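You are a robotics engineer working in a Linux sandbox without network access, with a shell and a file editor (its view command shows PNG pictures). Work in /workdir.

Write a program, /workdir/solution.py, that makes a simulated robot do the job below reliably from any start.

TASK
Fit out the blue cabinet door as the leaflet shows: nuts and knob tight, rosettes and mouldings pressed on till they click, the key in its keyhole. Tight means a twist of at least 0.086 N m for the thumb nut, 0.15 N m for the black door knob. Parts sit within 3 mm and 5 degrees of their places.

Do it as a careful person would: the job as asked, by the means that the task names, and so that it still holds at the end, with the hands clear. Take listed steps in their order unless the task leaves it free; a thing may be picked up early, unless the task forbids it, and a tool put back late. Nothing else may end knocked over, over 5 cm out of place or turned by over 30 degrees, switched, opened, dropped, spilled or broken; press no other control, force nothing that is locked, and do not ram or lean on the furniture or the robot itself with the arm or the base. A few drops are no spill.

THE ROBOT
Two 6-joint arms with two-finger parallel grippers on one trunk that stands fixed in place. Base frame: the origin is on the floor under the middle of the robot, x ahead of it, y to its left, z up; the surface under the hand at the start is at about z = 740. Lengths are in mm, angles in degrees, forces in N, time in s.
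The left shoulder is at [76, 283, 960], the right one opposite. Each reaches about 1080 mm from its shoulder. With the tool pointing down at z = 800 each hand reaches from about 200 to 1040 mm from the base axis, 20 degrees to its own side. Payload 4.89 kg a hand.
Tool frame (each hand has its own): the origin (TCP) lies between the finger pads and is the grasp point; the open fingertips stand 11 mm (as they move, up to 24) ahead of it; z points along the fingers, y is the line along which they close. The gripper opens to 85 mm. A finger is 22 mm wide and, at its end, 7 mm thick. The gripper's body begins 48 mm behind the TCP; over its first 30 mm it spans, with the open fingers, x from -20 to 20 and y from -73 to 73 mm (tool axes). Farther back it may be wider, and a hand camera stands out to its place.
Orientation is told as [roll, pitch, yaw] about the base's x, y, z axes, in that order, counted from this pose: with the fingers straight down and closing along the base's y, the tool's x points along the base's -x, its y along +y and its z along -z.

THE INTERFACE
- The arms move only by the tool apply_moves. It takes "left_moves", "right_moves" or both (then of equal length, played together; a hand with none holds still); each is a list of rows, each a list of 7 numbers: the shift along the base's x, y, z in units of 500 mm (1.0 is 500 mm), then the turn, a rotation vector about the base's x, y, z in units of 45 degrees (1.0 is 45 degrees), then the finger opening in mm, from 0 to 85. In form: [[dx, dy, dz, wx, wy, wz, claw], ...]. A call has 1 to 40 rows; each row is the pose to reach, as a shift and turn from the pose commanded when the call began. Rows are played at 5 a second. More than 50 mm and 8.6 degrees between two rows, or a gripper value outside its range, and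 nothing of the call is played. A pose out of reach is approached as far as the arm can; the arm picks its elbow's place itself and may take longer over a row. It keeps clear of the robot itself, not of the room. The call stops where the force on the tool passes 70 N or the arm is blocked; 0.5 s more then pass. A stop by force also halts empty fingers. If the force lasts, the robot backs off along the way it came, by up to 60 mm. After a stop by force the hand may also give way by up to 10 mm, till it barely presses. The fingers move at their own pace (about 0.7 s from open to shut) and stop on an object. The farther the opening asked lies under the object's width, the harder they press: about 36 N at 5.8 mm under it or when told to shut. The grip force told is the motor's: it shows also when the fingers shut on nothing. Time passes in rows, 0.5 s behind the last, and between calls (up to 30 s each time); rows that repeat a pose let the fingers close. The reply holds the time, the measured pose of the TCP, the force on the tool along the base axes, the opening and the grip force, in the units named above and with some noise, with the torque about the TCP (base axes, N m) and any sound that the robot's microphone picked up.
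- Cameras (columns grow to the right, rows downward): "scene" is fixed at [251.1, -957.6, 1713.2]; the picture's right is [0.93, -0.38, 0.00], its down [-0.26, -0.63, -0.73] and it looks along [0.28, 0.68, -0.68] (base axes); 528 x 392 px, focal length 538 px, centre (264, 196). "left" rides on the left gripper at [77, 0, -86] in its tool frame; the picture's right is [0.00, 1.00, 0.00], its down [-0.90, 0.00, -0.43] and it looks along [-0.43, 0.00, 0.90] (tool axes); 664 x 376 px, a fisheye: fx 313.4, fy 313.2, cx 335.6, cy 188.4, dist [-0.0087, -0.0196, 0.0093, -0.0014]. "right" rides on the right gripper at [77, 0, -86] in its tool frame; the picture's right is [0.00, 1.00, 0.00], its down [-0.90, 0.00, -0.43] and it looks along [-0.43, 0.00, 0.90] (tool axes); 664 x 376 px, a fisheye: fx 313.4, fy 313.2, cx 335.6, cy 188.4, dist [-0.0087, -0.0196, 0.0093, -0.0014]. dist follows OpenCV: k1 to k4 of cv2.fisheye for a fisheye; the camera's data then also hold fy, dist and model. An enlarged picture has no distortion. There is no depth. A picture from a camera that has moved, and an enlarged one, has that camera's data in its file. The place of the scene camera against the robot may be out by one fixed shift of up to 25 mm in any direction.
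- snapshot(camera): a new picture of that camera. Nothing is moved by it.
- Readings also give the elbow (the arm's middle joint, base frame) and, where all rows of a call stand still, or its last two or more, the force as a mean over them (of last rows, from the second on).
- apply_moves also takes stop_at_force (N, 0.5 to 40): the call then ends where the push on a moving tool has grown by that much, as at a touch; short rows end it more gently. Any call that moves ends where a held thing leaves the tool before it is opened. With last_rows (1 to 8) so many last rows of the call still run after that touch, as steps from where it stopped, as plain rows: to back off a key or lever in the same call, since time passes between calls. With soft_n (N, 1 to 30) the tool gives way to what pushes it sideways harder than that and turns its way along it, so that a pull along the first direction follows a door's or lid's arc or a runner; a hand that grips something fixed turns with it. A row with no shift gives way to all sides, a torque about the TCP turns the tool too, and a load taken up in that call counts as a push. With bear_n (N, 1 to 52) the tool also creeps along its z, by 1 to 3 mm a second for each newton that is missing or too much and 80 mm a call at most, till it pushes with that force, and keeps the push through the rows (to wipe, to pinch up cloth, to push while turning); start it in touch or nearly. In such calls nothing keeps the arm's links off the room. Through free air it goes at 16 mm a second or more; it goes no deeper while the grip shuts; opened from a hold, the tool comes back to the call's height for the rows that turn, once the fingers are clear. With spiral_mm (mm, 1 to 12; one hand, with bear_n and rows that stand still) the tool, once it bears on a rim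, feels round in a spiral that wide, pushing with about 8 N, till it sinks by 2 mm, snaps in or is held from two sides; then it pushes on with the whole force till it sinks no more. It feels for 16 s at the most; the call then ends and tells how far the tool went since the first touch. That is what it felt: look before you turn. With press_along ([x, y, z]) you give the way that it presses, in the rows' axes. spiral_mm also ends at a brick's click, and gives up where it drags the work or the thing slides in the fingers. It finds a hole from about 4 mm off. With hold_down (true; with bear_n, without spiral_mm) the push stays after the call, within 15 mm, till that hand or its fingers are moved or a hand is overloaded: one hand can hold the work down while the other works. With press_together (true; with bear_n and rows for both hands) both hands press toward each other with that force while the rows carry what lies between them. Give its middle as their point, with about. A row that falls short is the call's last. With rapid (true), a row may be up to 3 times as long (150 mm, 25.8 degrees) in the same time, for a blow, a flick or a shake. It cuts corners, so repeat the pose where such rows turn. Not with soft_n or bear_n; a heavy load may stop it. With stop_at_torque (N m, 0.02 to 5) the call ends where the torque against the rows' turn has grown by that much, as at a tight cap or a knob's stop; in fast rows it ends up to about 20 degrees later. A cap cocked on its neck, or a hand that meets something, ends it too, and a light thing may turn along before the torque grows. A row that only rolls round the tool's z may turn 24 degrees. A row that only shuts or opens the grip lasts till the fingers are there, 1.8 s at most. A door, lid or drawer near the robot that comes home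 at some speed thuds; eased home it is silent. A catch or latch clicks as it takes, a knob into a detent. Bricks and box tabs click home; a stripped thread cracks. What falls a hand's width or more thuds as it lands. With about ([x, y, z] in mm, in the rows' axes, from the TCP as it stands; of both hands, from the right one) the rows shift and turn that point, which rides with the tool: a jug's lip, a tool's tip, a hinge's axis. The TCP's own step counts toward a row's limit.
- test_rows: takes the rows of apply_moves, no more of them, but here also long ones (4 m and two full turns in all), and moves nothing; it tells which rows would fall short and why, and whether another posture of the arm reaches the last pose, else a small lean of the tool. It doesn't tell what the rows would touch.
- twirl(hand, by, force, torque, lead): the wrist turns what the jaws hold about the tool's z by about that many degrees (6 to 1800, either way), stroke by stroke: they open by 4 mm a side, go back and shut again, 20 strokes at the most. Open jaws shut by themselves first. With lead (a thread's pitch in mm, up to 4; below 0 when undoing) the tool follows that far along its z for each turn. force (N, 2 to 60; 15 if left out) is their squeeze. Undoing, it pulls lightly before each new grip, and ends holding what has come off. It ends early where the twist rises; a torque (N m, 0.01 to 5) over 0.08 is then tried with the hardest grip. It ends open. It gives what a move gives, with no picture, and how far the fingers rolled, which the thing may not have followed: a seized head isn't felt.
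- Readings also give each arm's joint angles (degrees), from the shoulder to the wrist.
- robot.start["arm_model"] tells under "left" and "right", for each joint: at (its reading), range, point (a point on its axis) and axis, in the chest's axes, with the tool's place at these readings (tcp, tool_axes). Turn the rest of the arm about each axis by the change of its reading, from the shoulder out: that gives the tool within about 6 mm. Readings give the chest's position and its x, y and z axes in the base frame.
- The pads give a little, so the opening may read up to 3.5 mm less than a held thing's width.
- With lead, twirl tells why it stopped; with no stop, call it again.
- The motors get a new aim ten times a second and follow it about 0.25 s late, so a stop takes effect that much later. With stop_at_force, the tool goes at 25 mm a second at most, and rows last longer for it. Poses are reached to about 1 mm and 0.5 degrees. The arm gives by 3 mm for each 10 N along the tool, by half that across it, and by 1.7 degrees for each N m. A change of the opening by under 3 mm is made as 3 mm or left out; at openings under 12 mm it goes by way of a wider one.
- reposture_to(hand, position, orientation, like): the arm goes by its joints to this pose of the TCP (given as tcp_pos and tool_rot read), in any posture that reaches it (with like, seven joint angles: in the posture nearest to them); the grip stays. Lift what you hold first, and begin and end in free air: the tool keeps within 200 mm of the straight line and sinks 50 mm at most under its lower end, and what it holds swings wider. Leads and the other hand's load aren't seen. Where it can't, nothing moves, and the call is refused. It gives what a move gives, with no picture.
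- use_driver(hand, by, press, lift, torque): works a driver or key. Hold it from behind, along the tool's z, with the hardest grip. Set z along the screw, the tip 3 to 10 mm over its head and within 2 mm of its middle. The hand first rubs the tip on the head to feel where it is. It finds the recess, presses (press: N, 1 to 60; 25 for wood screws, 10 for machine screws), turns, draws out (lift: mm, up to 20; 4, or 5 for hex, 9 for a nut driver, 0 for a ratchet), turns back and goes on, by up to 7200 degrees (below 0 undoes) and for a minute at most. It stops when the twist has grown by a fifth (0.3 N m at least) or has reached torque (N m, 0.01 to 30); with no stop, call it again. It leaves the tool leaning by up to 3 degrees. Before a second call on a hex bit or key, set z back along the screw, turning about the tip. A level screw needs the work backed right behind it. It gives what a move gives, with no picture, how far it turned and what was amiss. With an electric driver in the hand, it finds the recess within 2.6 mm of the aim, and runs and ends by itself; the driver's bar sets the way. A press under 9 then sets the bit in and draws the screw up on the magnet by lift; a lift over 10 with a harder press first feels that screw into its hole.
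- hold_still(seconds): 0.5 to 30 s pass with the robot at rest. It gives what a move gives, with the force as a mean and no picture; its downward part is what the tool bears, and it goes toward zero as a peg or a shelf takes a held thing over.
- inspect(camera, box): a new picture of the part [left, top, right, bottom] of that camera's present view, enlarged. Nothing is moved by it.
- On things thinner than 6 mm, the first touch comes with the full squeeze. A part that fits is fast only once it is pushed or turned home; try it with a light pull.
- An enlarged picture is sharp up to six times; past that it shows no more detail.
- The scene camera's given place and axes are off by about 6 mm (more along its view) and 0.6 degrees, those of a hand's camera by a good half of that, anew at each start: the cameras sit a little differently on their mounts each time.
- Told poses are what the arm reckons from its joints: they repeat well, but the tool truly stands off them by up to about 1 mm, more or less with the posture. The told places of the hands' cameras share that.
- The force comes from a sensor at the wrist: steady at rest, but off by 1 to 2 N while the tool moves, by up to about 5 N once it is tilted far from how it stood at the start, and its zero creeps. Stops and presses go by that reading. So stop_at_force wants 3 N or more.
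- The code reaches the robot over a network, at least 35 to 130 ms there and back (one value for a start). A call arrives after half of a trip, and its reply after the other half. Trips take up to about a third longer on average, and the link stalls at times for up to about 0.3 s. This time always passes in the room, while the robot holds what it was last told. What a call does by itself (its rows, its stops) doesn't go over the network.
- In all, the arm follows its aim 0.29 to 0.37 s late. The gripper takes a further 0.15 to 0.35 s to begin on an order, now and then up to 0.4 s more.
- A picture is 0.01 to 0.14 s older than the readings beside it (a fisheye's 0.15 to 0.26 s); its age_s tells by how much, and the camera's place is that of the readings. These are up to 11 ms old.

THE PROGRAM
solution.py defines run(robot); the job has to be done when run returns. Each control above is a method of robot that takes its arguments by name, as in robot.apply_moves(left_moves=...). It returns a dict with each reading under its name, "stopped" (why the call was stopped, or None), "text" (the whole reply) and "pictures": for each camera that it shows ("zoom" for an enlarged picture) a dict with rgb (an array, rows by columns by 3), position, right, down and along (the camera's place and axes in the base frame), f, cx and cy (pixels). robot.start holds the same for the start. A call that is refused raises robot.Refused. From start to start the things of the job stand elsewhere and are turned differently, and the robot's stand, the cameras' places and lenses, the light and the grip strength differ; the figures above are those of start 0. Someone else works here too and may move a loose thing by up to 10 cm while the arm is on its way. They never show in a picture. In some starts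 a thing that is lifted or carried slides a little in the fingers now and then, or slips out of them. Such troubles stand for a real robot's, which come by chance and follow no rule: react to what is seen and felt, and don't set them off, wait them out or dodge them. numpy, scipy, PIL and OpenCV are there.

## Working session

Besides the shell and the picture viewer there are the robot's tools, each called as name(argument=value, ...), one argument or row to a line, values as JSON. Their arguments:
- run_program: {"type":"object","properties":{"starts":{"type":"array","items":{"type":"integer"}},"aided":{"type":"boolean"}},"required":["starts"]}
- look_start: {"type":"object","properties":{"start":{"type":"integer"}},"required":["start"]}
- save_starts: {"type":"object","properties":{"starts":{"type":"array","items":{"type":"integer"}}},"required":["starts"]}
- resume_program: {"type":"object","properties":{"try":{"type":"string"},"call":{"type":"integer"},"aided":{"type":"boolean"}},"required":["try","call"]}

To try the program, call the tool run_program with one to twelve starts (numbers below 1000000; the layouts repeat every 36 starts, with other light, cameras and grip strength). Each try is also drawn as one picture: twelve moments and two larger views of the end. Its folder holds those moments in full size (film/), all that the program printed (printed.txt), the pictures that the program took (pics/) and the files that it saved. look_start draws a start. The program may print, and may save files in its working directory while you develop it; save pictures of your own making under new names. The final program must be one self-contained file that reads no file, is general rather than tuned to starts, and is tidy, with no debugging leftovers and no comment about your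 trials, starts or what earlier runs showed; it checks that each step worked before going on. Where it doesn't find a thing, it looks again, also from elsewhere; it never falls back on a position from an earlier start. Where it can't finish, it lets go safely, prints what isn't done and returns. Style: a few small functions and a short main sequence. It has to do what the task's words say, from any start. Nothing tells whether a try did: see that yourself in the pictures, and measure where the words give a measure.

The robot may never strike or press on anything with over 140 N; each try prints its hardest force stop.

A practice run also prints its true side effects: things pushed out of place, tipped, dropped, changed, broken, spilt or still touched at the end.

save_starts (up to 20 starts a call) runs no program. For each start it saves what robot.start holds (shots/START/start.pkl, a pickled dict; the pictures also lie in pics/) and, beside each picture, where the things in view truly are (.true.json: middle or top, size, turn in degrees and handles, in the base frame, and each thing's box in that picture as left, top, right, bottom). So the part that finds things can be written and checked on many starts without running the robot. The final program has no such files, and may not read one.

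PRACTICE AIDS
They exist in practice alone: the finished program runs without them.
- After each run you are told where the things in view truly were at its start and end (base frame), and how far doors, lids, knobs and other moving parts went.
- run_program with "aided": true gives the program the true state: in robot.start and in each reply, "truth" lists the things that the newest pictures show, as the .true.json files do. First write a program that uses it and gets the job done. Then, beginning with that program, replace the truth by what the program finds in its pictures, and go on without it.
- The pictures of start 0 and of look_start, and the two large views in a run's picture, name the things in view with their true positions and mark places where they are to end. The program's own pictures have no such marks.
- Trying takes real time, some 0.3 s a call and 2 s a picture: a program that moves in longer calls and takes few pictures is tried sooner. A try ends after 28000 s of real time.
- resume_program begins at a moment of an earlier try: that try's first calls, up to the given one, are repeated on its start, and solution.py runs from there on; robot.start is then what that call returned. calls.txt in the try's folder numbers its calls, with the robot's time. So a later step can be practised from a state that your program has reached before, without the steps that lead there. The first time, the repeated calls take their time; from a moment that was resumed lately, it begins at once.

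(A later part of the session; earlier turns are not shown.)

```bash
cd /workdir; ls -la . dev runs shots/0 shots/0/pics; cat dev/base.py
```

```text
.:
total 36
drwxr-xr-x  7 agent agent 4096 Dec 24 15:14 .
drwxr-xr-x 22 root  root  4096 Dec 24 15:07 ..
drwxr-xr-x  2 agent agent 4096 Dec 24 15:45 dev
drwxr-xr-x  2 agent agent 4096 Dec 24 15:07 pics
drwxr-xr-x 10 agent agent 4096 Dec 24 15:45 runs
drwxr-xr-x 22 agent agent 4096 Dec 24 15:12 shots
-rw-r--r--  1 agent agent 5803 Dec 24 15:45 solution.py
drwxr-xr-x  3 agent agent 4096 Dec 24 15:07 start0

dev:
total 116
drwxr-xr-x 2 agent agent  4096 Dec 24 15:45 .
drwxr-xr-x 7 agent agent  4096 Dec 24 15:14 ..
-rw-r--r-- 1 agent agent  3600 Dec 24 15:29 base.py
-rw-r--r-- 1 agent agent  1322 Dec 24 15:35 doors.pkl
-rw-r--r-- 1 agent agent   509 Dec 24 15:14 e1.py
-rw-r--r-- 1 agent agent   854 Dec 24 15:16 e2.py
-rw-r--r-- 1 agent agent  1393 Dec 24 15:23 e3.py
-rw-r--r-- 1 agent agent  1594 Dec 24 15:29 e4.py
-rw-r--r-- 1 agent agent  2604 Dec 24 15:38 e5.py
-rw-r--r-- 1 agent agent  2203 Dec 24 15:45 e6.py
-rw-r--r-- 1 agent agent  1317 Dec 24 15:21 m1.py
-rw-r--r-- 1 agent agent  1753 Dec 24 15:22 m2.py
-rw-r--r-- 1 agent agent  2676 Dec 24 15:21 meas.py
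-rw-r--r-- 1 agent agent  1083 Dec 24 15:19 mont.py
-rw-r--r-- 1 agent agent   647 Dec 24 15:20 ov.py
-rw-r--r-- 1 agent agent  2333 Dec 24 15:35 room.py
-rw-r--r-- 1 agent agent 51465 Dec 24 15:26 truth.pkl

runs:
total 40
drwxr-xr-x 10 agent agent 4096 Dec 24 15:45 .
drwxr-xr-x  7 agent agent 4096 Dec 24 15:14 ..
drwxr-xr-x  4 agent agent 4096 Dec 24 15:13 002_start0
drwxr-xr-x  4 agent agent 4096 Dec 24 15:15 003_start0
drwxr-xr-x  4 agent agent 4096 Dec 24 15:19 004_start0
drwxr-xr-x  4 agent agent 4096 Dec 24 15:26 005_start0
drwxr-xr-x  4 agent agent 4096 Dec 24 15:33 006_start0
drwxr-xr-x  4 agent agent 4096 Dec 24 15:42 007_start0
drwxr-xr-x  4 agent agent 4096 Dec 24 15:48 008_start0
drwxr-xr-x  4 agent agent 4096 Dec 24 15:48 008_start36

shots/0:
total 2088
drwxr-xr-x  3 agent agent    4096 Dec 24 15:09 .
drwxr-xr-x 22 agent agent    4096 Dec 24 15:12 ..
drwxr-xr-x  2 agent agent    4096 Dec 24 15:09 pics
-rw-r--r--  1 agent agent 2123727 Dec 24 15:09 start.pkl

shots/0/pics:
total 1008
drwxr-xr-x 2 agent agent   4096 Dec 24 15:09 .
drwxr-xr-x 3 agent agent   4096 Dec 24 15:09 ..
-rw-r--r-- 1 agent agent    270 Jan  1  1970 000_left.json
-rw-r--r-- 1 agent agent 295517 Jan  1  1970 000_left.png
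-rw-r--r-- 1 agent agent   2759 Jan  1  1970 000_left.true.json
-rw-r--r-- 1 agent agent    270 Jan  1  1970 000_right.json
-rw-r--r-- 1 agent agent 375662 Jan  1  1970 000_right.png
-rw-r--r-- 1 agent agent   2737 Jan  1  1970 000_right.true.json
-rw-r--r-- 1 agent agent    195 Jan  1  1970 000_scene.json
-rw-r--r-- 1 agent agent 323427 Jan  1  1970 000_scene.png
-rw-r--r-- 1 agent agent   2654 Jan  1  1970 000_scene.true.json
import numpy as np, cv2, pickle, time
from scipy.spatial.transform import Rotation as Rot
R0 = np.diag([-1., 1., -1.])
def rpy2R(rpy): return Rot.from_euler('xyz', rpy, degrees=True).as_matrix() @ R0
class Arm:
    def __init__(s, robot, side):
        s.robot, s.side = robot, side
        s.r = robot.start; s.claw = min(85, robot.start[side+'_grip_width'])
    def g(s, k): return np.array(s.r[f'{s.side}_{k}'])
    @property
    def p(s): return s.g('tcp_pos')
    @property
    def R(s): return rpy2R(s.g('tool_rot'))
    def rows(s, rows, **kw):
        s.r = s.robot.apply_moves(**{s.side+'_moves': rows}, **kw); s.claw = rows[-1][6]
        return s.r
    def go(s, p=None, rpy=None, claw=None, step=40, hold=0, **kw):
        d = np.zeros(3) if p is None else np.array(p, float) - s.p
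        w = np.zeros(3) if rpy is None else Rot.from_matrix(rpy2R(rpy) @ s.R.T).as_rotvec(degrees=True)
        n = int(max(1, np.ceil(np.linalg.norm(d)/step), np.ceil(np.linalg.norm(w)/8)))
        c = s.claw if claw is None else claw
        rows = [[*(d*i/n/500), *(w*i/n/45), c] for i in range(1, n+1)]
        rows += [rows[-1]]*hold
        return s.rows([[float(x) for x in r] for r in rows], **kw)
    def show(s, tag=''):
        r = s.r
        print(tag, 't', r['time_s'], s.side, s.p, s.g('tool_rot'), 'F', s.g('contact_force'), 'M', s.g('moment'), 'w', s.g('grip_width'), s.g('grip_force'), 'stop:', (r['stopped'] or '')[:110], [l for l in r['text'].split('\n') if not l.startswith(('left_','right_','chest','time_s','left joints','right joints','stopped in','stops so'))])
def project(pic, P):
    A = np.array([pic['right'], pic['down'], pic['along']])
    c = (np.atleast_2d(np.array(P, float)) - np.array(pic['position'])) @ A.T
    if pic.get('model') == 'fisheye':
        r = np.hypot(c[:,0], c[:,1]); th = np.arctan2(r, c[:,2]); k = pic['dist']
        td = th*(1+k[0]*th**2+k[1]*th**4+k[2]*th**6+k[3]*th**8)
        s = td/np.maximum(r,1e-9)
        return np.c_[pic['cx']+pic['f']*c[:,0]*s, pic['cy']+pic['fy']*c[:,1]*s]
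    return np.c_[pic['cx']+pic['f']*c[:,0]/c[:,2], pic['cy']+pic['f']*c[:,1]/c[:,2]]
def campose(arm):
    R = arm.R
    return dict(position=arm.p+R@[77,0,-86], right=R@[0,1,0], down=R@[-.9031,0,-.4292], along=R@[-.4292,0,.9031], f=313.4, fy=313.2, cx=335.6, cy=188.4, dist=[-0.0087,-0.0196,0.0093,-0.0014], model='fisheye')
LOG=[]
def zoom(arm, P, half, tag=''):
    c = campose(arm); u,v = project(c,P)[0]
    h = max(20, 313*half/np.linalg.norm(np.array(P)-c['position']))
    box=[int(max(0,u-h)),int(max(0,v-h)),int(min(664,u+h)),int(min(376,v+h))]
    r = arm.robot.inspect(camera=arm.side, box=box)
    pic = r['pictures']['zoom']; pic=dict(pic); pic['tcp']=arm.p; pic['rpy']=arm.g('tool_rot'); pic['tag']=tag; pic['box']=box; pic['side']=arm.side
    LOG.append(pic); print(len(LOG)-1, tag, box, r['text'])
    return pic
def snap(arm, tag=''):
    r = arm.robot.snapshot(camera=arm.side)
    pic = dict(r['pictures'][arm.side]); pic['tcp']=arm.p; pic['rpy']=arm.g('tool_rot'); pic['tag']=tag; pic['side']=arm.side
    LOG.append(pic); print(len(LOG)-1, tag)
    return pic
def view(arm, P, dist, rpy, claw=85):
    """put the camera axis through P"""
    R = rpy2R(rpy)
    cam = np.array(P,float) - dist*(R@[-.4292,0,.9031])
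    arm.go(cam - R@[77,0,-86], rpy, claw, hold=2); arm.show()
def dump(): pickle.dump(LOG, open('log.pkl','wb'))

def tip(w): return np.sqrt(57.15**2-(w/2-5.5)**2)-33
def fine(A,p,yaw,claw=None):
    A.go(p,[0,0,yaw],claw,hold=3); A.go(p,[0,0,yaw],claw,hold=1)
def rz(a): return Rot.from_euler('z',a,degrees=True).as_matrix()
```

```bash
cd /workdir; cat dev/ov.py dev/meas.py dev/m1.py dev/room.py dev/mont.py
```

```text
import sys, pickle, numpy as np, cv2
sys.path.insert(0,'/workdir/dev')
from base import *
from mont import mont
def ortho(pic, x0,x1,y0,y1,z,res=0.5):
    xs=np.arange(x0,x1,res); ys=np.arange(y0,y1,res)
    X,Y=np.meshgrid(xs,ys,indexing='ij')
    uv=project(pic,np.c_[X.ravel(),Y.ravel(),np.full(X.size,z)]).reshape(*X.shape,2).astype(np.float32)
    return cv2.remap(np.ascontiguousarray(pic['rgb']),uv[...,0],uv[...,1],cv2.INTER_LINEAR)
def back(pic,uv,z):
    d=np.array(pic['along'])+(uv[0]-pic['cx'])/pic['f']*np.array(pic['right'])+(uv[1]-pic['cy'])/pic['f']*np.array(pic['down'])
    p=np.array(pic['position']); return p+d*(z-p[2])/d[2]
import sys; sys.path.insert(0,'/workdir/dev')
from ov import *
from scipy.optimize import least_squares
from scipy.ndimage import map_coordinates
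def cal(pic,c):
    A=np.array([pic['right'],pic['down'],pic['along']]); q=dict(pic)
    q['position']=np.array(pic['position'])+c[:3]@A
    B=Rot.from_rotvec(c[3:6],degrees=True).as_matrix()@A
    q['right'],q['down'],q['along']=B
    if len(c)>6: q['f']=pic['f']*(1+c[6]/100)
    return q
def seg(a,b,n=20): return np.linspace(a,b,n+2)[1:-1]
def circ(x,y,z,r,n=24,ry=None):
    t=np.linspace(0,2*np.pi,n,endpoint=False); return np.c_[x+r*np.cos(t),y+(ry or r)*np.sin(t),np.full(n,z)]
def bundle(pics, curves, P0, free, ranges=(3,2,1.2,.8,.6), draw=None):
    """curves(P, campos) -> list of (N,3) polylines"""
    P=dict(P0)
    ims=[cv2.GaussianBlur(np.sqrt(p['rgb'].astype(np.float32)),(0,0),.8) for p in pics]
    def setp(v):
        Q=dict(P); Q.update(zip(free,v)); return Q
    def cam(Q,p): return cal(p,np.array([Q[p['side'][0]+k] for k in ('cx','cy','cz','rx','ry','rz','f')]))
    for rng in ranges:
        obs=[]
        for p,im in zip(pics,ims):
            c=cam(P,p); cs=curves(P,p)
            pts=np.vstack(cs); uv=project(c,pts)
            tg=np.vstack([np.gradient(project(c,k),axis=0) for k in cs]); n=np.c_[tg[:,1],-tg[:,0]]; n/=np.linalg.norm(n,axis=1)[:,None]+1e-9
            depth=(pts-c['position'])@c['along']; sc=c['f']/depth
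            o=np.linspace(-1,1,41)[None,:]*np.maximum(rng*sc,2)[:,None]
            q=uv[:,None]+o[...,None]*n[:,None]
            f=lambda q: cv2.remap(im,q[...,0].astype(np.float32),q[...,1].astype(np.float32),cv2.INTER_CUBIC)
            g=np.linalg.norm(f(q+.7*n[:,None])-f(q-.7*n[:,None]),axis=2)
            k=g.argmax(1); h,w=im.shape[:2]
            ok=(k>0)&(k<40)&(g.max(1)>.5)&(uv[:,0]>8)&(uv[:,0]<w-8)&(uv[:,1]>8)&(uv[:,1]<h-8)
            obs.append((q[np.arange(len(k)),k],n,ok,sc))
        def res(v):
            Q=setp(v); out=[]
            for p,(t,n,ok,sc) in zip(pics,obs):
                uv=project(cam(Q,p),np.vstack(curves(Q,p))); out.append((((uv-t)*n).sum(1)/sc)[ok])
            out.append((np.array(v)-[P0[k] for k in free])*.02)
            return np.concatenate(out)
        s=least_squares(res,[P[k] for k in free],loss='cauchy',f_scale=rng/5,max_nfev=12)
        P=setp(s.x); print(rng,len(s.fun),np.median(abs(s.fun)))
    if draw:
        o=[]
        for p in pics:
            im=p['rgb'].copy(); 
            for u,v in project(cam(P,p),np.vstack(curves(P,p))):
                if 0<=u<im.shape[1]-1 and 0<=v<im.shape[0]-1: im[int(round(v)),int(round(u))]=(255,0,255)
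            o.append(im)
        mont(o,3,out=draw)
    return P
from meas import *
L=pickle.load(open('/workdir/runs/004_start0/log.pkl','rb'))
pics=[L[i] for i in (1,3,5,7,9,11,12,13,14,15,16,17,18,19)]
P0=dict(x=622,y=-41,z=773,yaw=0,hx=115,hy=150,rx=60,ry=98,wx=51,wy=88,rd=6,ex=-96,ey=-62,ea=9,eb=16,ez=.5,kx=-96,ky=-58,kr=3.7,dx=64,dy=104,dl=61,ds=31,dr=2.6,dh=6,dt=8,sx=98,s1=64,s2=108,sh=14,bx=-96,bh=18)
for k in ('cx','cy','cz','rx','ry','rz','f'): P0['r'+k]=0
def curves(P,p):
    g=type('o',(),P)
    cs=[]
    def rect(a,b,z):
        c=[(a,b,z),(-a,b,z),(-a,-b,z),(a,-b,z)]
        for i in range(4): cs.append(seg(c[i],c[(i+1)%4],40))
    rect(g.hx,g.hy,0); rect(g.rx,g.ry,0); rect(g.wx,g.wy,-g.rd)
    cs.append(circ(g.ex,g.ey,g.ez,g.ea,40,g.eb))
    cs.append(circ(g.kx,g.ky,g.ez,g.kr,24)[:13])
    a=np.radians(g.yaw); R=np.array([[np.cos(a),-np.sin(a),0],[np.sin(a),np.cos(a),0],[0,0,1]])
    return [c@R.T+[g.x,g.y,g.z] for c in cs]
free='x y z yaw hx hy rx ry wx wy rd ex ey ea eb kx ky kr rcx rcy rcz rrx rry rrz'.split()
P=bundle(pics[:6],curves,P0,'x y z yaw hx hy ex ey rcx rcy rcz rrx rry rrz'.split(),ranges=(5,4,3,2))
P=bundle(pics,curves,P,free,draw='/tmp/a.png')
print({k:round(float(P[k]),2) for k in free})
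pickle.dump(P,open('/tmp/P.pkl','wb'))
P=bundle(pics,curves,P,free+['rf'],ranges=(.6,.6))
print({k:round(float(P[k]),2) for k in free+['rf']})
import sys,json,glob; sys.path.insert(0,'/workdir/dev')
from ov import *
def find_door(st):
    res=2.; acc=0; cnt=0
    for c,pic in st['pictures'].items():
        im=ortho(pic,300,1100,-500,500,772,res).astype(float)
        seen=im.sum(2)>120
        b=(im[...,2]-im[...,0])/(im.sum(2)+30)
        ref=np.median(b[seen])
        w=1 if c!='scene' else .5
        acc=acc+w*np.where(seen,np.where(b-ref>.08,1,-1),0)
    best=None
    for yaw in np.arange(-10,11,1.):
        g=np.mgrid[-100:101,-100:101]*res; a=np.radians(yaw)
        X=g[0]*np.cos(a)+g[1]*np.sin(a); Y=-g[0]*np.sin(a)+g[1]*np.cos(a)
        box=lambda x,y:(abs(X)<x)&(abs(Y)<y)
        T=(2.*(box(115,150)&~box(51,89))-box(130,165)).astype(np.float32)
        sc=cv2.filter2D(acc.astype(np.float32),-1,T,borderType=cv2.BORDER_CONSTANT)
        i,j=np.unravel_index(sc.argmax(),sc.shape)
        if best is None or sc.max()>best[0]: best=(sc.max(),300+i*res,-500+j*res,yaw)
    return best
if __name__=='__main__':
    T=pickle.load(open('/workdir/dev/truth.pkl','rb')); doors={}; A=[];B=[]
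    for s in range(20):
        st=pickle.load(open(f'/workdir/shots/{s}/start.pkl','rb'))
        b=find_door(st); doors[s]=b[1:]; print(s,b)
        x,y=b[1:3]
        a=ortho(st['pictures']['right'],x-450,x+500,y-750,y+100,740,1.25); c=ortho(st['pictures']['left'],x-450,x+500,y+100,y+750,740,1.25)
        A.append(np.hstack([a,c])); B.append(ortho(st['pictures']['scene'],x-450,x+500,y-750,y+750,740,1.25))
    pickle.dump(doors,open('/workdir/dev/doors.pkl','wb'))
    def med(A):
        A=np.array(A,float); A[A.sum(-1)<150]=np.nan
        im=np.nan_to_num(np.nanmedian(A,0)).astype(np.uint8)[::-1,::-1].copy()
        for s in range(20):
            for t in T[s]:
                X,Y=t['centre'][0]-doors[s][0],t['centre'][1]-doors[s][1]
                cv2.circle(im,(int((750-Y)/1.25),int((500-X)/1.25)),2,(255,0,255) if 'moul' not in t['name'] else (255,0,0),-1)
        for v in range(-700,701,100): cv2.putText(im,str(v),(int((750-v)/1.25)-10,12),0,.4,(255,255,0)); cv2.line(im,(int((750-v)/1.25),14),(int((750-v)/1.25),22),(255,255,0))
        for v in range(-400,501,100): cv2.putText(im,str(v),(10,int((500-v)/1.25)+4),0,.4,(255,255,0)); cv2.line(im,(0,int((500-v)/1.25)),(8,int((500-v)/1.25)),(255,255,0))
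        return im
    mont([med(A),med(B)],1)
import sys, pickle, numpy as np, cv2
def mont(ims, cols, cell=None, out='/tmp/a.png', labels=None):
    if cell is None: cell=(max(i.shape[1] for i in ims), max(i.shape[0] for i in ims))
    rows=(len(ims)+cols-1)//cols
    M=np.zeros((rows*cell[1],cols*cell[0],3),np.uint8)
    for k,i in enumerate(ims):
        if i.ndim==2: i=np.dstack([i]*3)
        s=min(cell[0]/i.shape[1],cell[1]/i.shape[0])
        i=cv2.resize(np.ascontiguousarray(i).astype(np.uint8),(int(i.shape[1]*s),int(i.shape[0]*s)),interpolation=cv2.INTER_AREA if s<1 else cv2.INTER_CUBIC)
        if labels is not None: cv2.putText(i,str(labels[k]),(3,14),0,0.5,(255,255,0),1)
        M[(k//cols)*cell[1]:(k//cols)*cell[1]+i.shape[0],(k%cols)*cell[0]:(k%cols)*cell[0]+i.shape[1]]=i
    cv2.imwrite(out,M[...,::-1])
if __name__=='__main__':
    L=pickle.load(open(sys.argv[1]+'/log.pkl','rb'))
    idx=eval(sys.argv[2]); cols=int(sys.argv[3]); cell=eval(sys.argv[4]); out=sys.argv[5] if len(sys.argv)>5 else '/tmp/a.png'
    mont([L[i]['rgb'] for i in idx],cols,cell,out,[f"{i} {L[i].get('tag','')}" for i in idx])
```

View /workdir/start0/pics/000_scene.png

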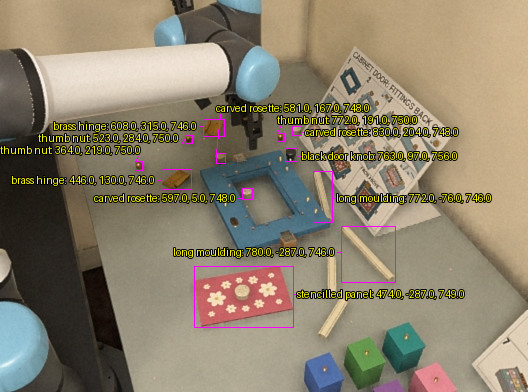

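```bash
cd /workdir; cat dev/m2.py dev/e4.py dev/e5.py dev/e6.py; for d in runs/*; do echo $d $(ls $d/pics | wc -l); done; python -c "
import pickle
st=pickle.load(open('shots/0/start.pkl','rb'))
print(st['arm_model']); print({k:v for k,v in st['pictures']['left'].items() if k!='rgb'})
T=pickle.load(open('dev/truth.pkl','rb')); print(T[0][:3])"
```

```text
from meas import *
L=pickle.load(open('/workdir/runs/004_start0/log.pkl','rb'))
P0=pickle.load(open('/tmp/P.pkl','rb'))
pics=[L[i] for i in (1,3,5,7,9,11,12,13,14,15,16,17,18,19)]
def outline(pts,campos,n=40):
    c=pts.mean(0); w=c-campos; w/=np.linalg.norm(w); u=np.cross(w,[.3,.5,.81]); u/=np.linalg.norm(u); v=np.cross(w,u)
    d=pts-campos; q=np.c_[d@u,d@v]/(d@w)[:,None]*1000
    idx=cv2.convexHull(q.astype(np.float32),returnPoints=False).ravel()
    # start at a stable place
    k=np.argmax(q[idx,0]+.123*q[idx,1]); idx=np.roll(idx,-k); idx=np.r_[idx,idx[0]]
    s=np.r_[0,np.cumsum(np.linalg.norm(np.diff(q[idx],axis=0),axis=1))]
    t=np.linspace(0,s[-1],n,endpoint=False)
    return np.c_[[np.interp(t,s,pts[idx,i]) for i in range(3)]].T
def lathe(x,y,prof,n=48): return np.vstack([circ(x,y,z,r,n) for r,z in prof])
P0.update(dx=65,dy=103,dl=61,ds=31,dr=2.6,dh=6.5,dt=8.5,dq=1.2,sx=97,s1=63,s2=108,sh=14,sr=2.6,bx=-96,by=0,bh=18,br=3)
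def curves(P,p):
    g=type('o',(),P)
    a=np.radians(g.yaw); R=np.array([[np.cos(a),-np.sin(a),0],[np.sin(a),np.cos(a),0],[0,0,1]])
    so=[]
    for sx in (-1,1):
        for sy in (-1,1):
            for x,y in ((g.dx,g.dy),(g.dx,g.dl),(g.ds,g.dy)):
                so.append(lathe(sx*x,sy*y,[(g.dr,0),(g.dr,g.dh),(g.dq,g.dt)]))
    for y in (g.s1,g.s2,-g.s1,-g.s2): so.append(lathe(g.sx,y,[(g.sr,0),(g.sr,g.sh-1),(g.sr-1,g.sh)]))
    so.append(lathe(g.bx,g.by,[(g.br,0),(g.br,g.bh-1),(g.br-1,g.bh)]))
    return [outline(s@R.T+[g.x,g.y,g.z],np.array(p['position'])) for s in so]
if __name__=='__main__':
    free='dx dy dl ds dr dh dt dq sx s1 s2 sh sr bx by bh br'.split()
    P=bundle(pics[2:],curves,P0,free,ranges=(2,1.2,.8,.6),draw='/tmp/a.png')
    print({k:round(float(P[k]),2) for k in free})
D=np.array([620,-40,772.])
def held(A,tag,h=35): zoom(A,A.p+A.R@[0,0,20],h,tag)
def run(robot):
    R = Arm(robot,'right'); L = Arm(robot,'left')
    R.go([500,-400,1050],[0,0,0])
    # hinge
    c=np.array([608,315,740])+rz(56)@[0,17,0]
    fine(L,c+[0,0,90],56,30); fine(L,c+[0,0,4+tip(12)],56,30); L.show('down')
    L.go(claw=0,hold=3); L.show('grip'); held(L,'hinge gripped',50)
    L.go(c+[0,0,110]); L.show('up')
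    t=D+[97+25,85,0]
    L.go(t+[0,0,80],[0,0,-90]); fine(L,t+[0,0,4+tip(12)+16],-90); held(L,'hinge over',50)
    L.go(t+[0,0,2+tip(12)],step=2,stop_at_force=4); L.show('lowered'); held(L,'hinge on',50)
    L.rows([[0,0,0,0,0,0,0]]*5,bear_n=6,spiral_mm=3); L.show('spiral'); held(L,'hinge on',50)
    L.go(claw=26,hold=3); L.go(L.p+[0,0,60]); L.show()
    view(L,D+[97,85,0],200,[0,20,0]); zoom(L,D+[97,85,0],50,'hinge set')
    # nut
    c=np.array([523,284,740])
    L.go(c+[0,0,130],[0,0,0],34); fine(L,c+[0,0,9+tip(18)],0,34); L.go(claw=0,hold=3); L.show('grip'); held(L,'nut gripped')
    L.go(c+[0,0,130]); t=D+[97,107,0]; L.go(t+[0,0,80]); fine(L,t+[0,0,16+9+tip(18)],0); held(L,'nut over')
    L.go(t+[0,0,3+9+tip(18)],step=2,stop_at_force=4); L.show('lowered'); held(L,'nut on')
    L.rows([[0,0,0,0,0,0,0]]*5,bear_n=5,spiral_mm=3); L.show('spiral'); held(L,'nut on')
    for i in range(4):
        t0=time.time()
        L.r=robot.twirl(hand='left',by=1800,force=15,torque=0.11,lead=0.8); L.show('twirl'); print(time.time()-t0); held(L,'twirl')
        if L.r['stopped'] or 'twist' in L.r['text']: print(L.r['text']); break
    L.go(L.p+[0,0,60],claw=30); dump()
D=np.array([620,-40,772.])
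def held(A,tag,h=35): zoom(A,A.p+A.R@[0,0,20],h,tag)
def pick(A,c,yaw,w,h,tag,half=35):
    c=np.array([*c,740.]); A.go([*A.p[:2],max(A.p[2],880)]); A.go(c+[0,0,140],[0,0,yaw],w+14); fine(A,c+[0,0,h+tip(w)],yaw,w+14); A.go(claw=0,hold=3); A.show('grip '+tag); held(A,tag+' gripped',half)
    A.go(c+[0,0,140])
def run(robot):
    R = Arm(robot,'right'); L = Arm(robot,'left')
    R.go([500,-400,1050],[0,0,0])
    L.go([800,420,950],[0,0,-90]); view(L,[930,165,860],380,[0,-45,-80]); snap(L,'leaflet'); zoom(L,[930,165,860],200,'leaflet')
    view(L,[930,165,860],420,[0,-30,-40]); zoom(L,[930,165,860],200,'leaflet')
    L.go([700,400,950],[0,0,0]);
    # rosette
    pick(L,[581,167],0,26,3,'rosette')
    t=D+[-64,102,0]; L.go(t+[0,0,80]); fine(L,t+[0,0,12+3+tip(26)],0); held(L,'over')
    L.go(t+[0,0,tip(26)],step=2,stop_at_force=4); L.show('lowered')
    L.go(t+[0,0,-6+tip(26)],step=1,stop_at_force=25); L.show('pressed'); print(L.r['text']); print(L.r.keys())
    L.go(claw=36,hold=3); L.go(L.p+[0,0,60])
    # rosette 2 off by 2 mm, with spiral
    pick(L,[597,5],0,26,3,'rosette')
    t=D+[64,102,0]+[1.5,2,0]; L.go(t+[0,0,80]); fine(L,t+[0,0,12+3+tip(26)],0)
    L.go(t+[0,0,tip(26)],step=2,stop_at_force=4); L.show('lowered')
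    L.rows([[0,0,0,0,0,0,0]]*5,bear_n=25,spiral_mm=4); L.show('spiral')
    L.go(claw=36,hold=3); L.go(L.p+[0,0,60])
    # key
    pick(L,[701,352],-96,4,47,'key',45)
    t=D+[-96,-58,0]; L.go(t+[0,0,120],[0,0,-90]); fine(L,t+[0,0,40+5+tip(4)],-90); held(L,'key over',45)
    L.go(t+[0,0,tip(4)+10],step=2,stop_at_force=4); L.show('lowered'); held(L,'key in',45)
    L.rows([[0,0,0,0,0,0,0]]*5,bear_n=6,spiral_mm=4); L.show('spiral'); held(L,'key in',45)
    L.go(claw=20,hold=3); L.go(L.p+[0,0,60]); L.go([450,350,950],[0,0,0])
    # panel
    pick(R,[474,-287],-10,34,6,'boss',110)
    t=D+[0,0,-5]; R.go(t+[0,0,110],[0,0,0]); fine(R,t+[0,0,14+6+tip(34)],0); held(R,'panel over',110); snap(R)
    R.go(t+[0,0,tip(34)],step=2,stop_at_force=4); R.show('lowered'); held(R,'panel in',110)
    R.rows([[0,0,0,0,0,0,0]]*5,bear_n=6,spiral_mm=4); R.show('spiral'); held(R,'panel in',110)
    R.go(claw=48,hold=3); R.go(R.p+[0,0,60])
    # moulding
    pick(R,[780,-287],-83,18,2,'long',90)
    t=D+[64,0,0]; R.go(t+[0,0,110],[0,0,-90]); fine(R,t+[0,0,12+2+tip(18)],-90); held(R,'over',90)
    R.go(t+[0,0,tip(18)],step=2,stop_at_force=4); R.show('lowered')
    R.rows([[0,0,0,0,0,0,0]]*5,bear_n=35,spiral_mm=4); R.show('spiral'); held(R,'in',90)
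    R.go(claw=28,hold=3); R.go(R.p+[0,0,60])
    view(R,D,330,[0,10,0]); zoom(R,D,170)
    dump()
D=np.array([620,-40,772.])
def held(A,tag,h=35): zoom(A,A.p+A.R@[0,0,20],h,tag)
def pick(A,c,yaw,w,h,tag,half=35):
    c=np.array([*c,740.]); A.go([*A.p[:2],max(A.p[2],880)]); A.go(c+[0,0,140],[0,0,yaw],w+14); fine(A,c+[0,0,h+tip(w)],yaw,w+14); A.go(claw=0,hold=3); A.show('grip '+tag)
    A.go(c+[0,0,140])
def run(robot):
    print('begin',time.time())
    R = Arm(robot,'right'); L = Arm(robot,'left')
    R.go([500,-300,900],[0,0,60]); R.show()
    for i in range(5): R.r=robot.hold_still(seconds=.5); R.show()
    R.go([500,-300,860],[0,0,60]); R.show()
    for i in range(3): R.r=robot.hold_still(seconds=.5); R.show()
    R.go([500.5,-300.5,860],[0,0,60.3]); R.show()
    for i in range(3): R.r=robot.hold_still(seconds=.5); R.show()
    pick(R,[474,-287],80,32,6,'boss',110)
    t=D+[0,0,-5]; R.go(t+[0,0,110],[0,0,0]); fine(R,t+[0,0,14+6+tip(32)],0); held(R,'panel over',80)
    R.go(t+[0,0,tip(32)],step=2,stop_at_force=4); R.show('lowered'); held(R,'panel in',80)
    R.rows([[0,0,0,0,0,0,0]]*5,bear_n=6,spiral_mm=3); R.show('spiral'); held(R,'panel in',80)
    R.go(claw=48,hold=3); R.go(R.p+[0,0,60])
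    pick(R,[780,-287],-83,18,2,'long',90)
    t=D+[64,0,0]; R.go(t+[0,0,110],[0,0,-90]); fine(R,t+[0,0,12+2+tip(18)],-90)
    R.go(t+[0,0,tip(18)],step=2,stop_at_force=4); R.show('lowered')
    R.rows([[0,0,0,0,0,0,0]]*5,bear_n=35,spiral_mm=3); R.show('spiral'); held(R,'in',90)
    R.go(claw=28,hold=3); R.go(R.p+[0,0,60]); R.go([450,-400,1000],[0,0,0])
    pick(L,[763,97],0,32,17,'knob')
    t=D+[-96,0,0]; L.go(t+[0,0,110]); fine(L,t+[0,0,22+17+tip(32)],0); held(L,'knob over')
    L.go(t+[0,0,17+tip(32)],step=2,stop_at_force=4); L.show('lowered')
    L.go(claw=40,hold=3); L.go(rpy=[0,0,130])
    for i in range(3):
        t0=time.time(); z=L.p[2]
        L.rows([[0,0,0,0,0,0,29]]*3); L.show('shut')
        L.rows([[0,0,-(k*24/360)/500,0,0,-k*24/45,29] for k in range(1,14)],stop_at_torque=0.08); L.show('turned')
        a=L.g('tool_rot')[2]
        L.rows([[0,0,0,0,0,0,40]]*2+[[0,0,0,0,0,k*24/45,40] for k in range(1,14)]); L.show('back'); held(L,'knob'); print(time.time()-t0)
    L.go(L.p+[0,0,60]); view(L,D,330,[0,10,0]); zoom(L,D,170)
    dump(); print('end',time.time())
runs/002_start0 12
runs/003_start0 18
runs/004_start0 70
runs/005_start0 34
runs/006_start0 30
runs/007_start0 44
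runs/008_start0 24
runs/008_start36 24
{'left': {'at': [-6.71, 0.56, 0.0, 100.94, 101.38, 89.96, -6.7], 'range': [[-170.0, 170.0], [-95.0, 112.0], [0.0, 0.0], [2.0, 164.0], [-66.0, 273.0], [-170.0, 170.0], [-175.0, 175.0]], 'point': [[60.0, 420.0, 0.0], [76.1, 282.9, 0.0], [76.1, 282.9, 0.0], [65.0, 413.5, 425.0], [446.5, 458.4, 346.8], [461.3, 332.3, 346.8], [560.4, 343.9, 246.6]], 'axis': [[0.0, 0.0, -1.0], [-0.1168, 0.9932, 0.0], [0.0, 0.0, 0.0], [-0.1168, 0.9932, 0.0], [0.1168, -0.9932, 0.0], [0.9932, 0.1168, -0.0021], [0.002, 0.0009, 1.0]], 'slides': [False, False, False, False, False, False, False], 'tcp': [560.1, 343.8, 104.6], 'tool_axes': [[-1.0, -0.0001, 0.002], [-0.0001, 1.0, -0.0009], [-0.002, -0.0009, -1.0]]}, 'right': {'at': [18.1, 10.49, 0.0, 94.09, 104.6, 90.03, 18.1], 'range': [[-170.0, 170.0], [-95.0, 112.0], [0.0, 0.0], [2.0, 164.0], [-66.0, 273.0], [-170.0, 170.0], [-175.0, 175.0]], 'point': [[60.0, -420.0, 0.0], [17.1, -288.8, 0.0], [17.1, -288.8, 0.0], [131.4, -389.3, 417.9], [492.0, -271.5, 319.2], [452.5, -150.8, 319.2], [547.6, -119.7, 219.3]], 'axis': [[0.0, 0.0, 1.0], [-0.3106, 0.9505, 0.0], [0.0, 0.0, 0.0], [-0.3106, 0.9505, 0.0], [0.3106, -0.9505, 0.0], [-0.9505, -0.3106, -0.0004], [0.0006, -0.0003, -1.0]], 'slides': [False, False, False, False, False, False, False], 'tcp': [547.7, -119.8, 77.2], 'tool_axes': [[-1.0, 0.0, -0.0006], [0.0, 1.0, -0.0003], [0.0006, -0.0003, -1.0]]}}
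{'position': array([ 484. ,  344.1, 1149.4]), 'right': array([-0.e+00,  1.e+00, -4.e-04]), 'down': array([9.042e-01, 2.000e-04, 4.271e-01]), 'along': array([ 4.271e-01, -3.000e-04, -9.042e-01]), 'f': 313.4, 'cx': 335.6, 'cy': 188.4, 'fy': 313.2, 'dist': array([-0.0087, -0.0196,  0.0093, -0.0014]), 'model': 'fisheye', 'age_s': 0.206}
[{'name': 'brass hinge', 'centre': [608.0, 315.0, 746.0], 'size': [72.0, 48.0, 12.0], 'yaw': 56.0, 'tilt': 0, 'foot_top_z': [740.0, 752.0], 'box': [286, 120, 345, 170]}, {'name': 'brass hinge', 'centre': [446.0, 130.0, 746.0], 'size': [72.0, 48.0, 12.0], 'yaw': -147.0, 'tilt': 0, 'foot_top_z': [740.0, 752.0], 'box': [151, 3, 213, 70]}, {'name': 'knob backplate', 'centre': [968.0, 230.0, 744.0], 'size': [34.0, 34.0, 9.0], 'yaw': 52.0, 'tilt': 0, 'foot_top_z': [740.0, 749.0], 'box': [272, 314, 290, 329]}]
```

```bash
cd /workdir; python - <<'E'
import pickle
L=pickle.load(open('runs/004_start0/log.pkl','rb'))
print([(i,l['tag'],l['rgb'].shape[:2]) for i,l in enumerate(L)])
L=pickle.load(open('runs/005_start0/log.pkl','rb'))
print([(i,l['tag'],l['rgb'].shape[:2]) for i,l in enumerate(L)])
E
python dev/mont.py runs/004_start0 "range(20,36)" 4 "(380,330)" /tmp/a.png || true
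```

```text
[(0, 'door', (376, 664)), (1, 'door', (664, 664)), (2, 'door', (376, 664)), (3, 'door', (664, 664)), (4, 'door', (376, 664)), (5, 'door', (664, 664)), (6, 'door', (376, 664)), (7, 'door', (664, 664)), (8, 'door', (376, 664)), (9, 'door', (664, 664)), (10, 'door', (376, 664)), (11, 'door', (664, 664)), (12, 'keyhole', (664, 664)), (13, 'keyhole', (664, 664)), (14, 'knobstud', (664, 664)), (15, 'knobstud', (664, 664)), (16, 'corner', (664, 664)), (17, 'corner', (664, 664)), (18, 'studs', (664, 664)), (19, 'studs', (664, 664)), (20, 'panel', (664, 664)), (21, 'panel', (664, 664)), (22, 'hinge', (664, 664)), (23, 'hinge', (664, 664)), (24, 'key', (664, 664)), (25, 'key', (664, 664)), (26, 'nut', (664, 664)), (27, 'nut', (664, 664)), (28, 'rosette', (664, 664)), (29, 'rosette', (664, 664)), (30, 'knob', (664, 664)), (31, 'knob', (664, 664))]
[(0, 'nut', (664, 664)), (1, 'key', (664, 664)), (2, 'hinge', (664, 664)), (3, 'knob', (664, 664)), (4, 'rosette', (664, 664)), (5, 'plate', (664, 664)), (6, 'plate', (664, 664)), (7, 'boss', (664, 664)), (8, 'long', (664, 664)), (9, 'longend', (664, 664)), (10, 'finger', (664, 664)), (11, 'finger', (664, 664)), (12, 'finger', (664, 664)), (13, 'finger', (664, 664))]Traceback (most recent call last):
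  File "/workdir/dev/mont.py", line 16, in <module>
    mont([L[i]['rgb'] for i in idx],cols,cell,out,[f"{i} {L[i].get('tag','')}" for i in idx])
          ~^^^
IndexError: list index out of range
```

```bash
cd /workdir; python dev/mont.py runs/004_start0 "range(20,32)" 4 "(370,370)" /tmp/a.png; python dev/mont.py runs/005_start0 "range(0,10)" 4 "(370,370)" /tmp/b.png;  python dev/mont.py runs/004_start0 "[0,1,2,3,12,16]" 3 "(500,450)" /tmp/c.png
```

```text
(no output)
```

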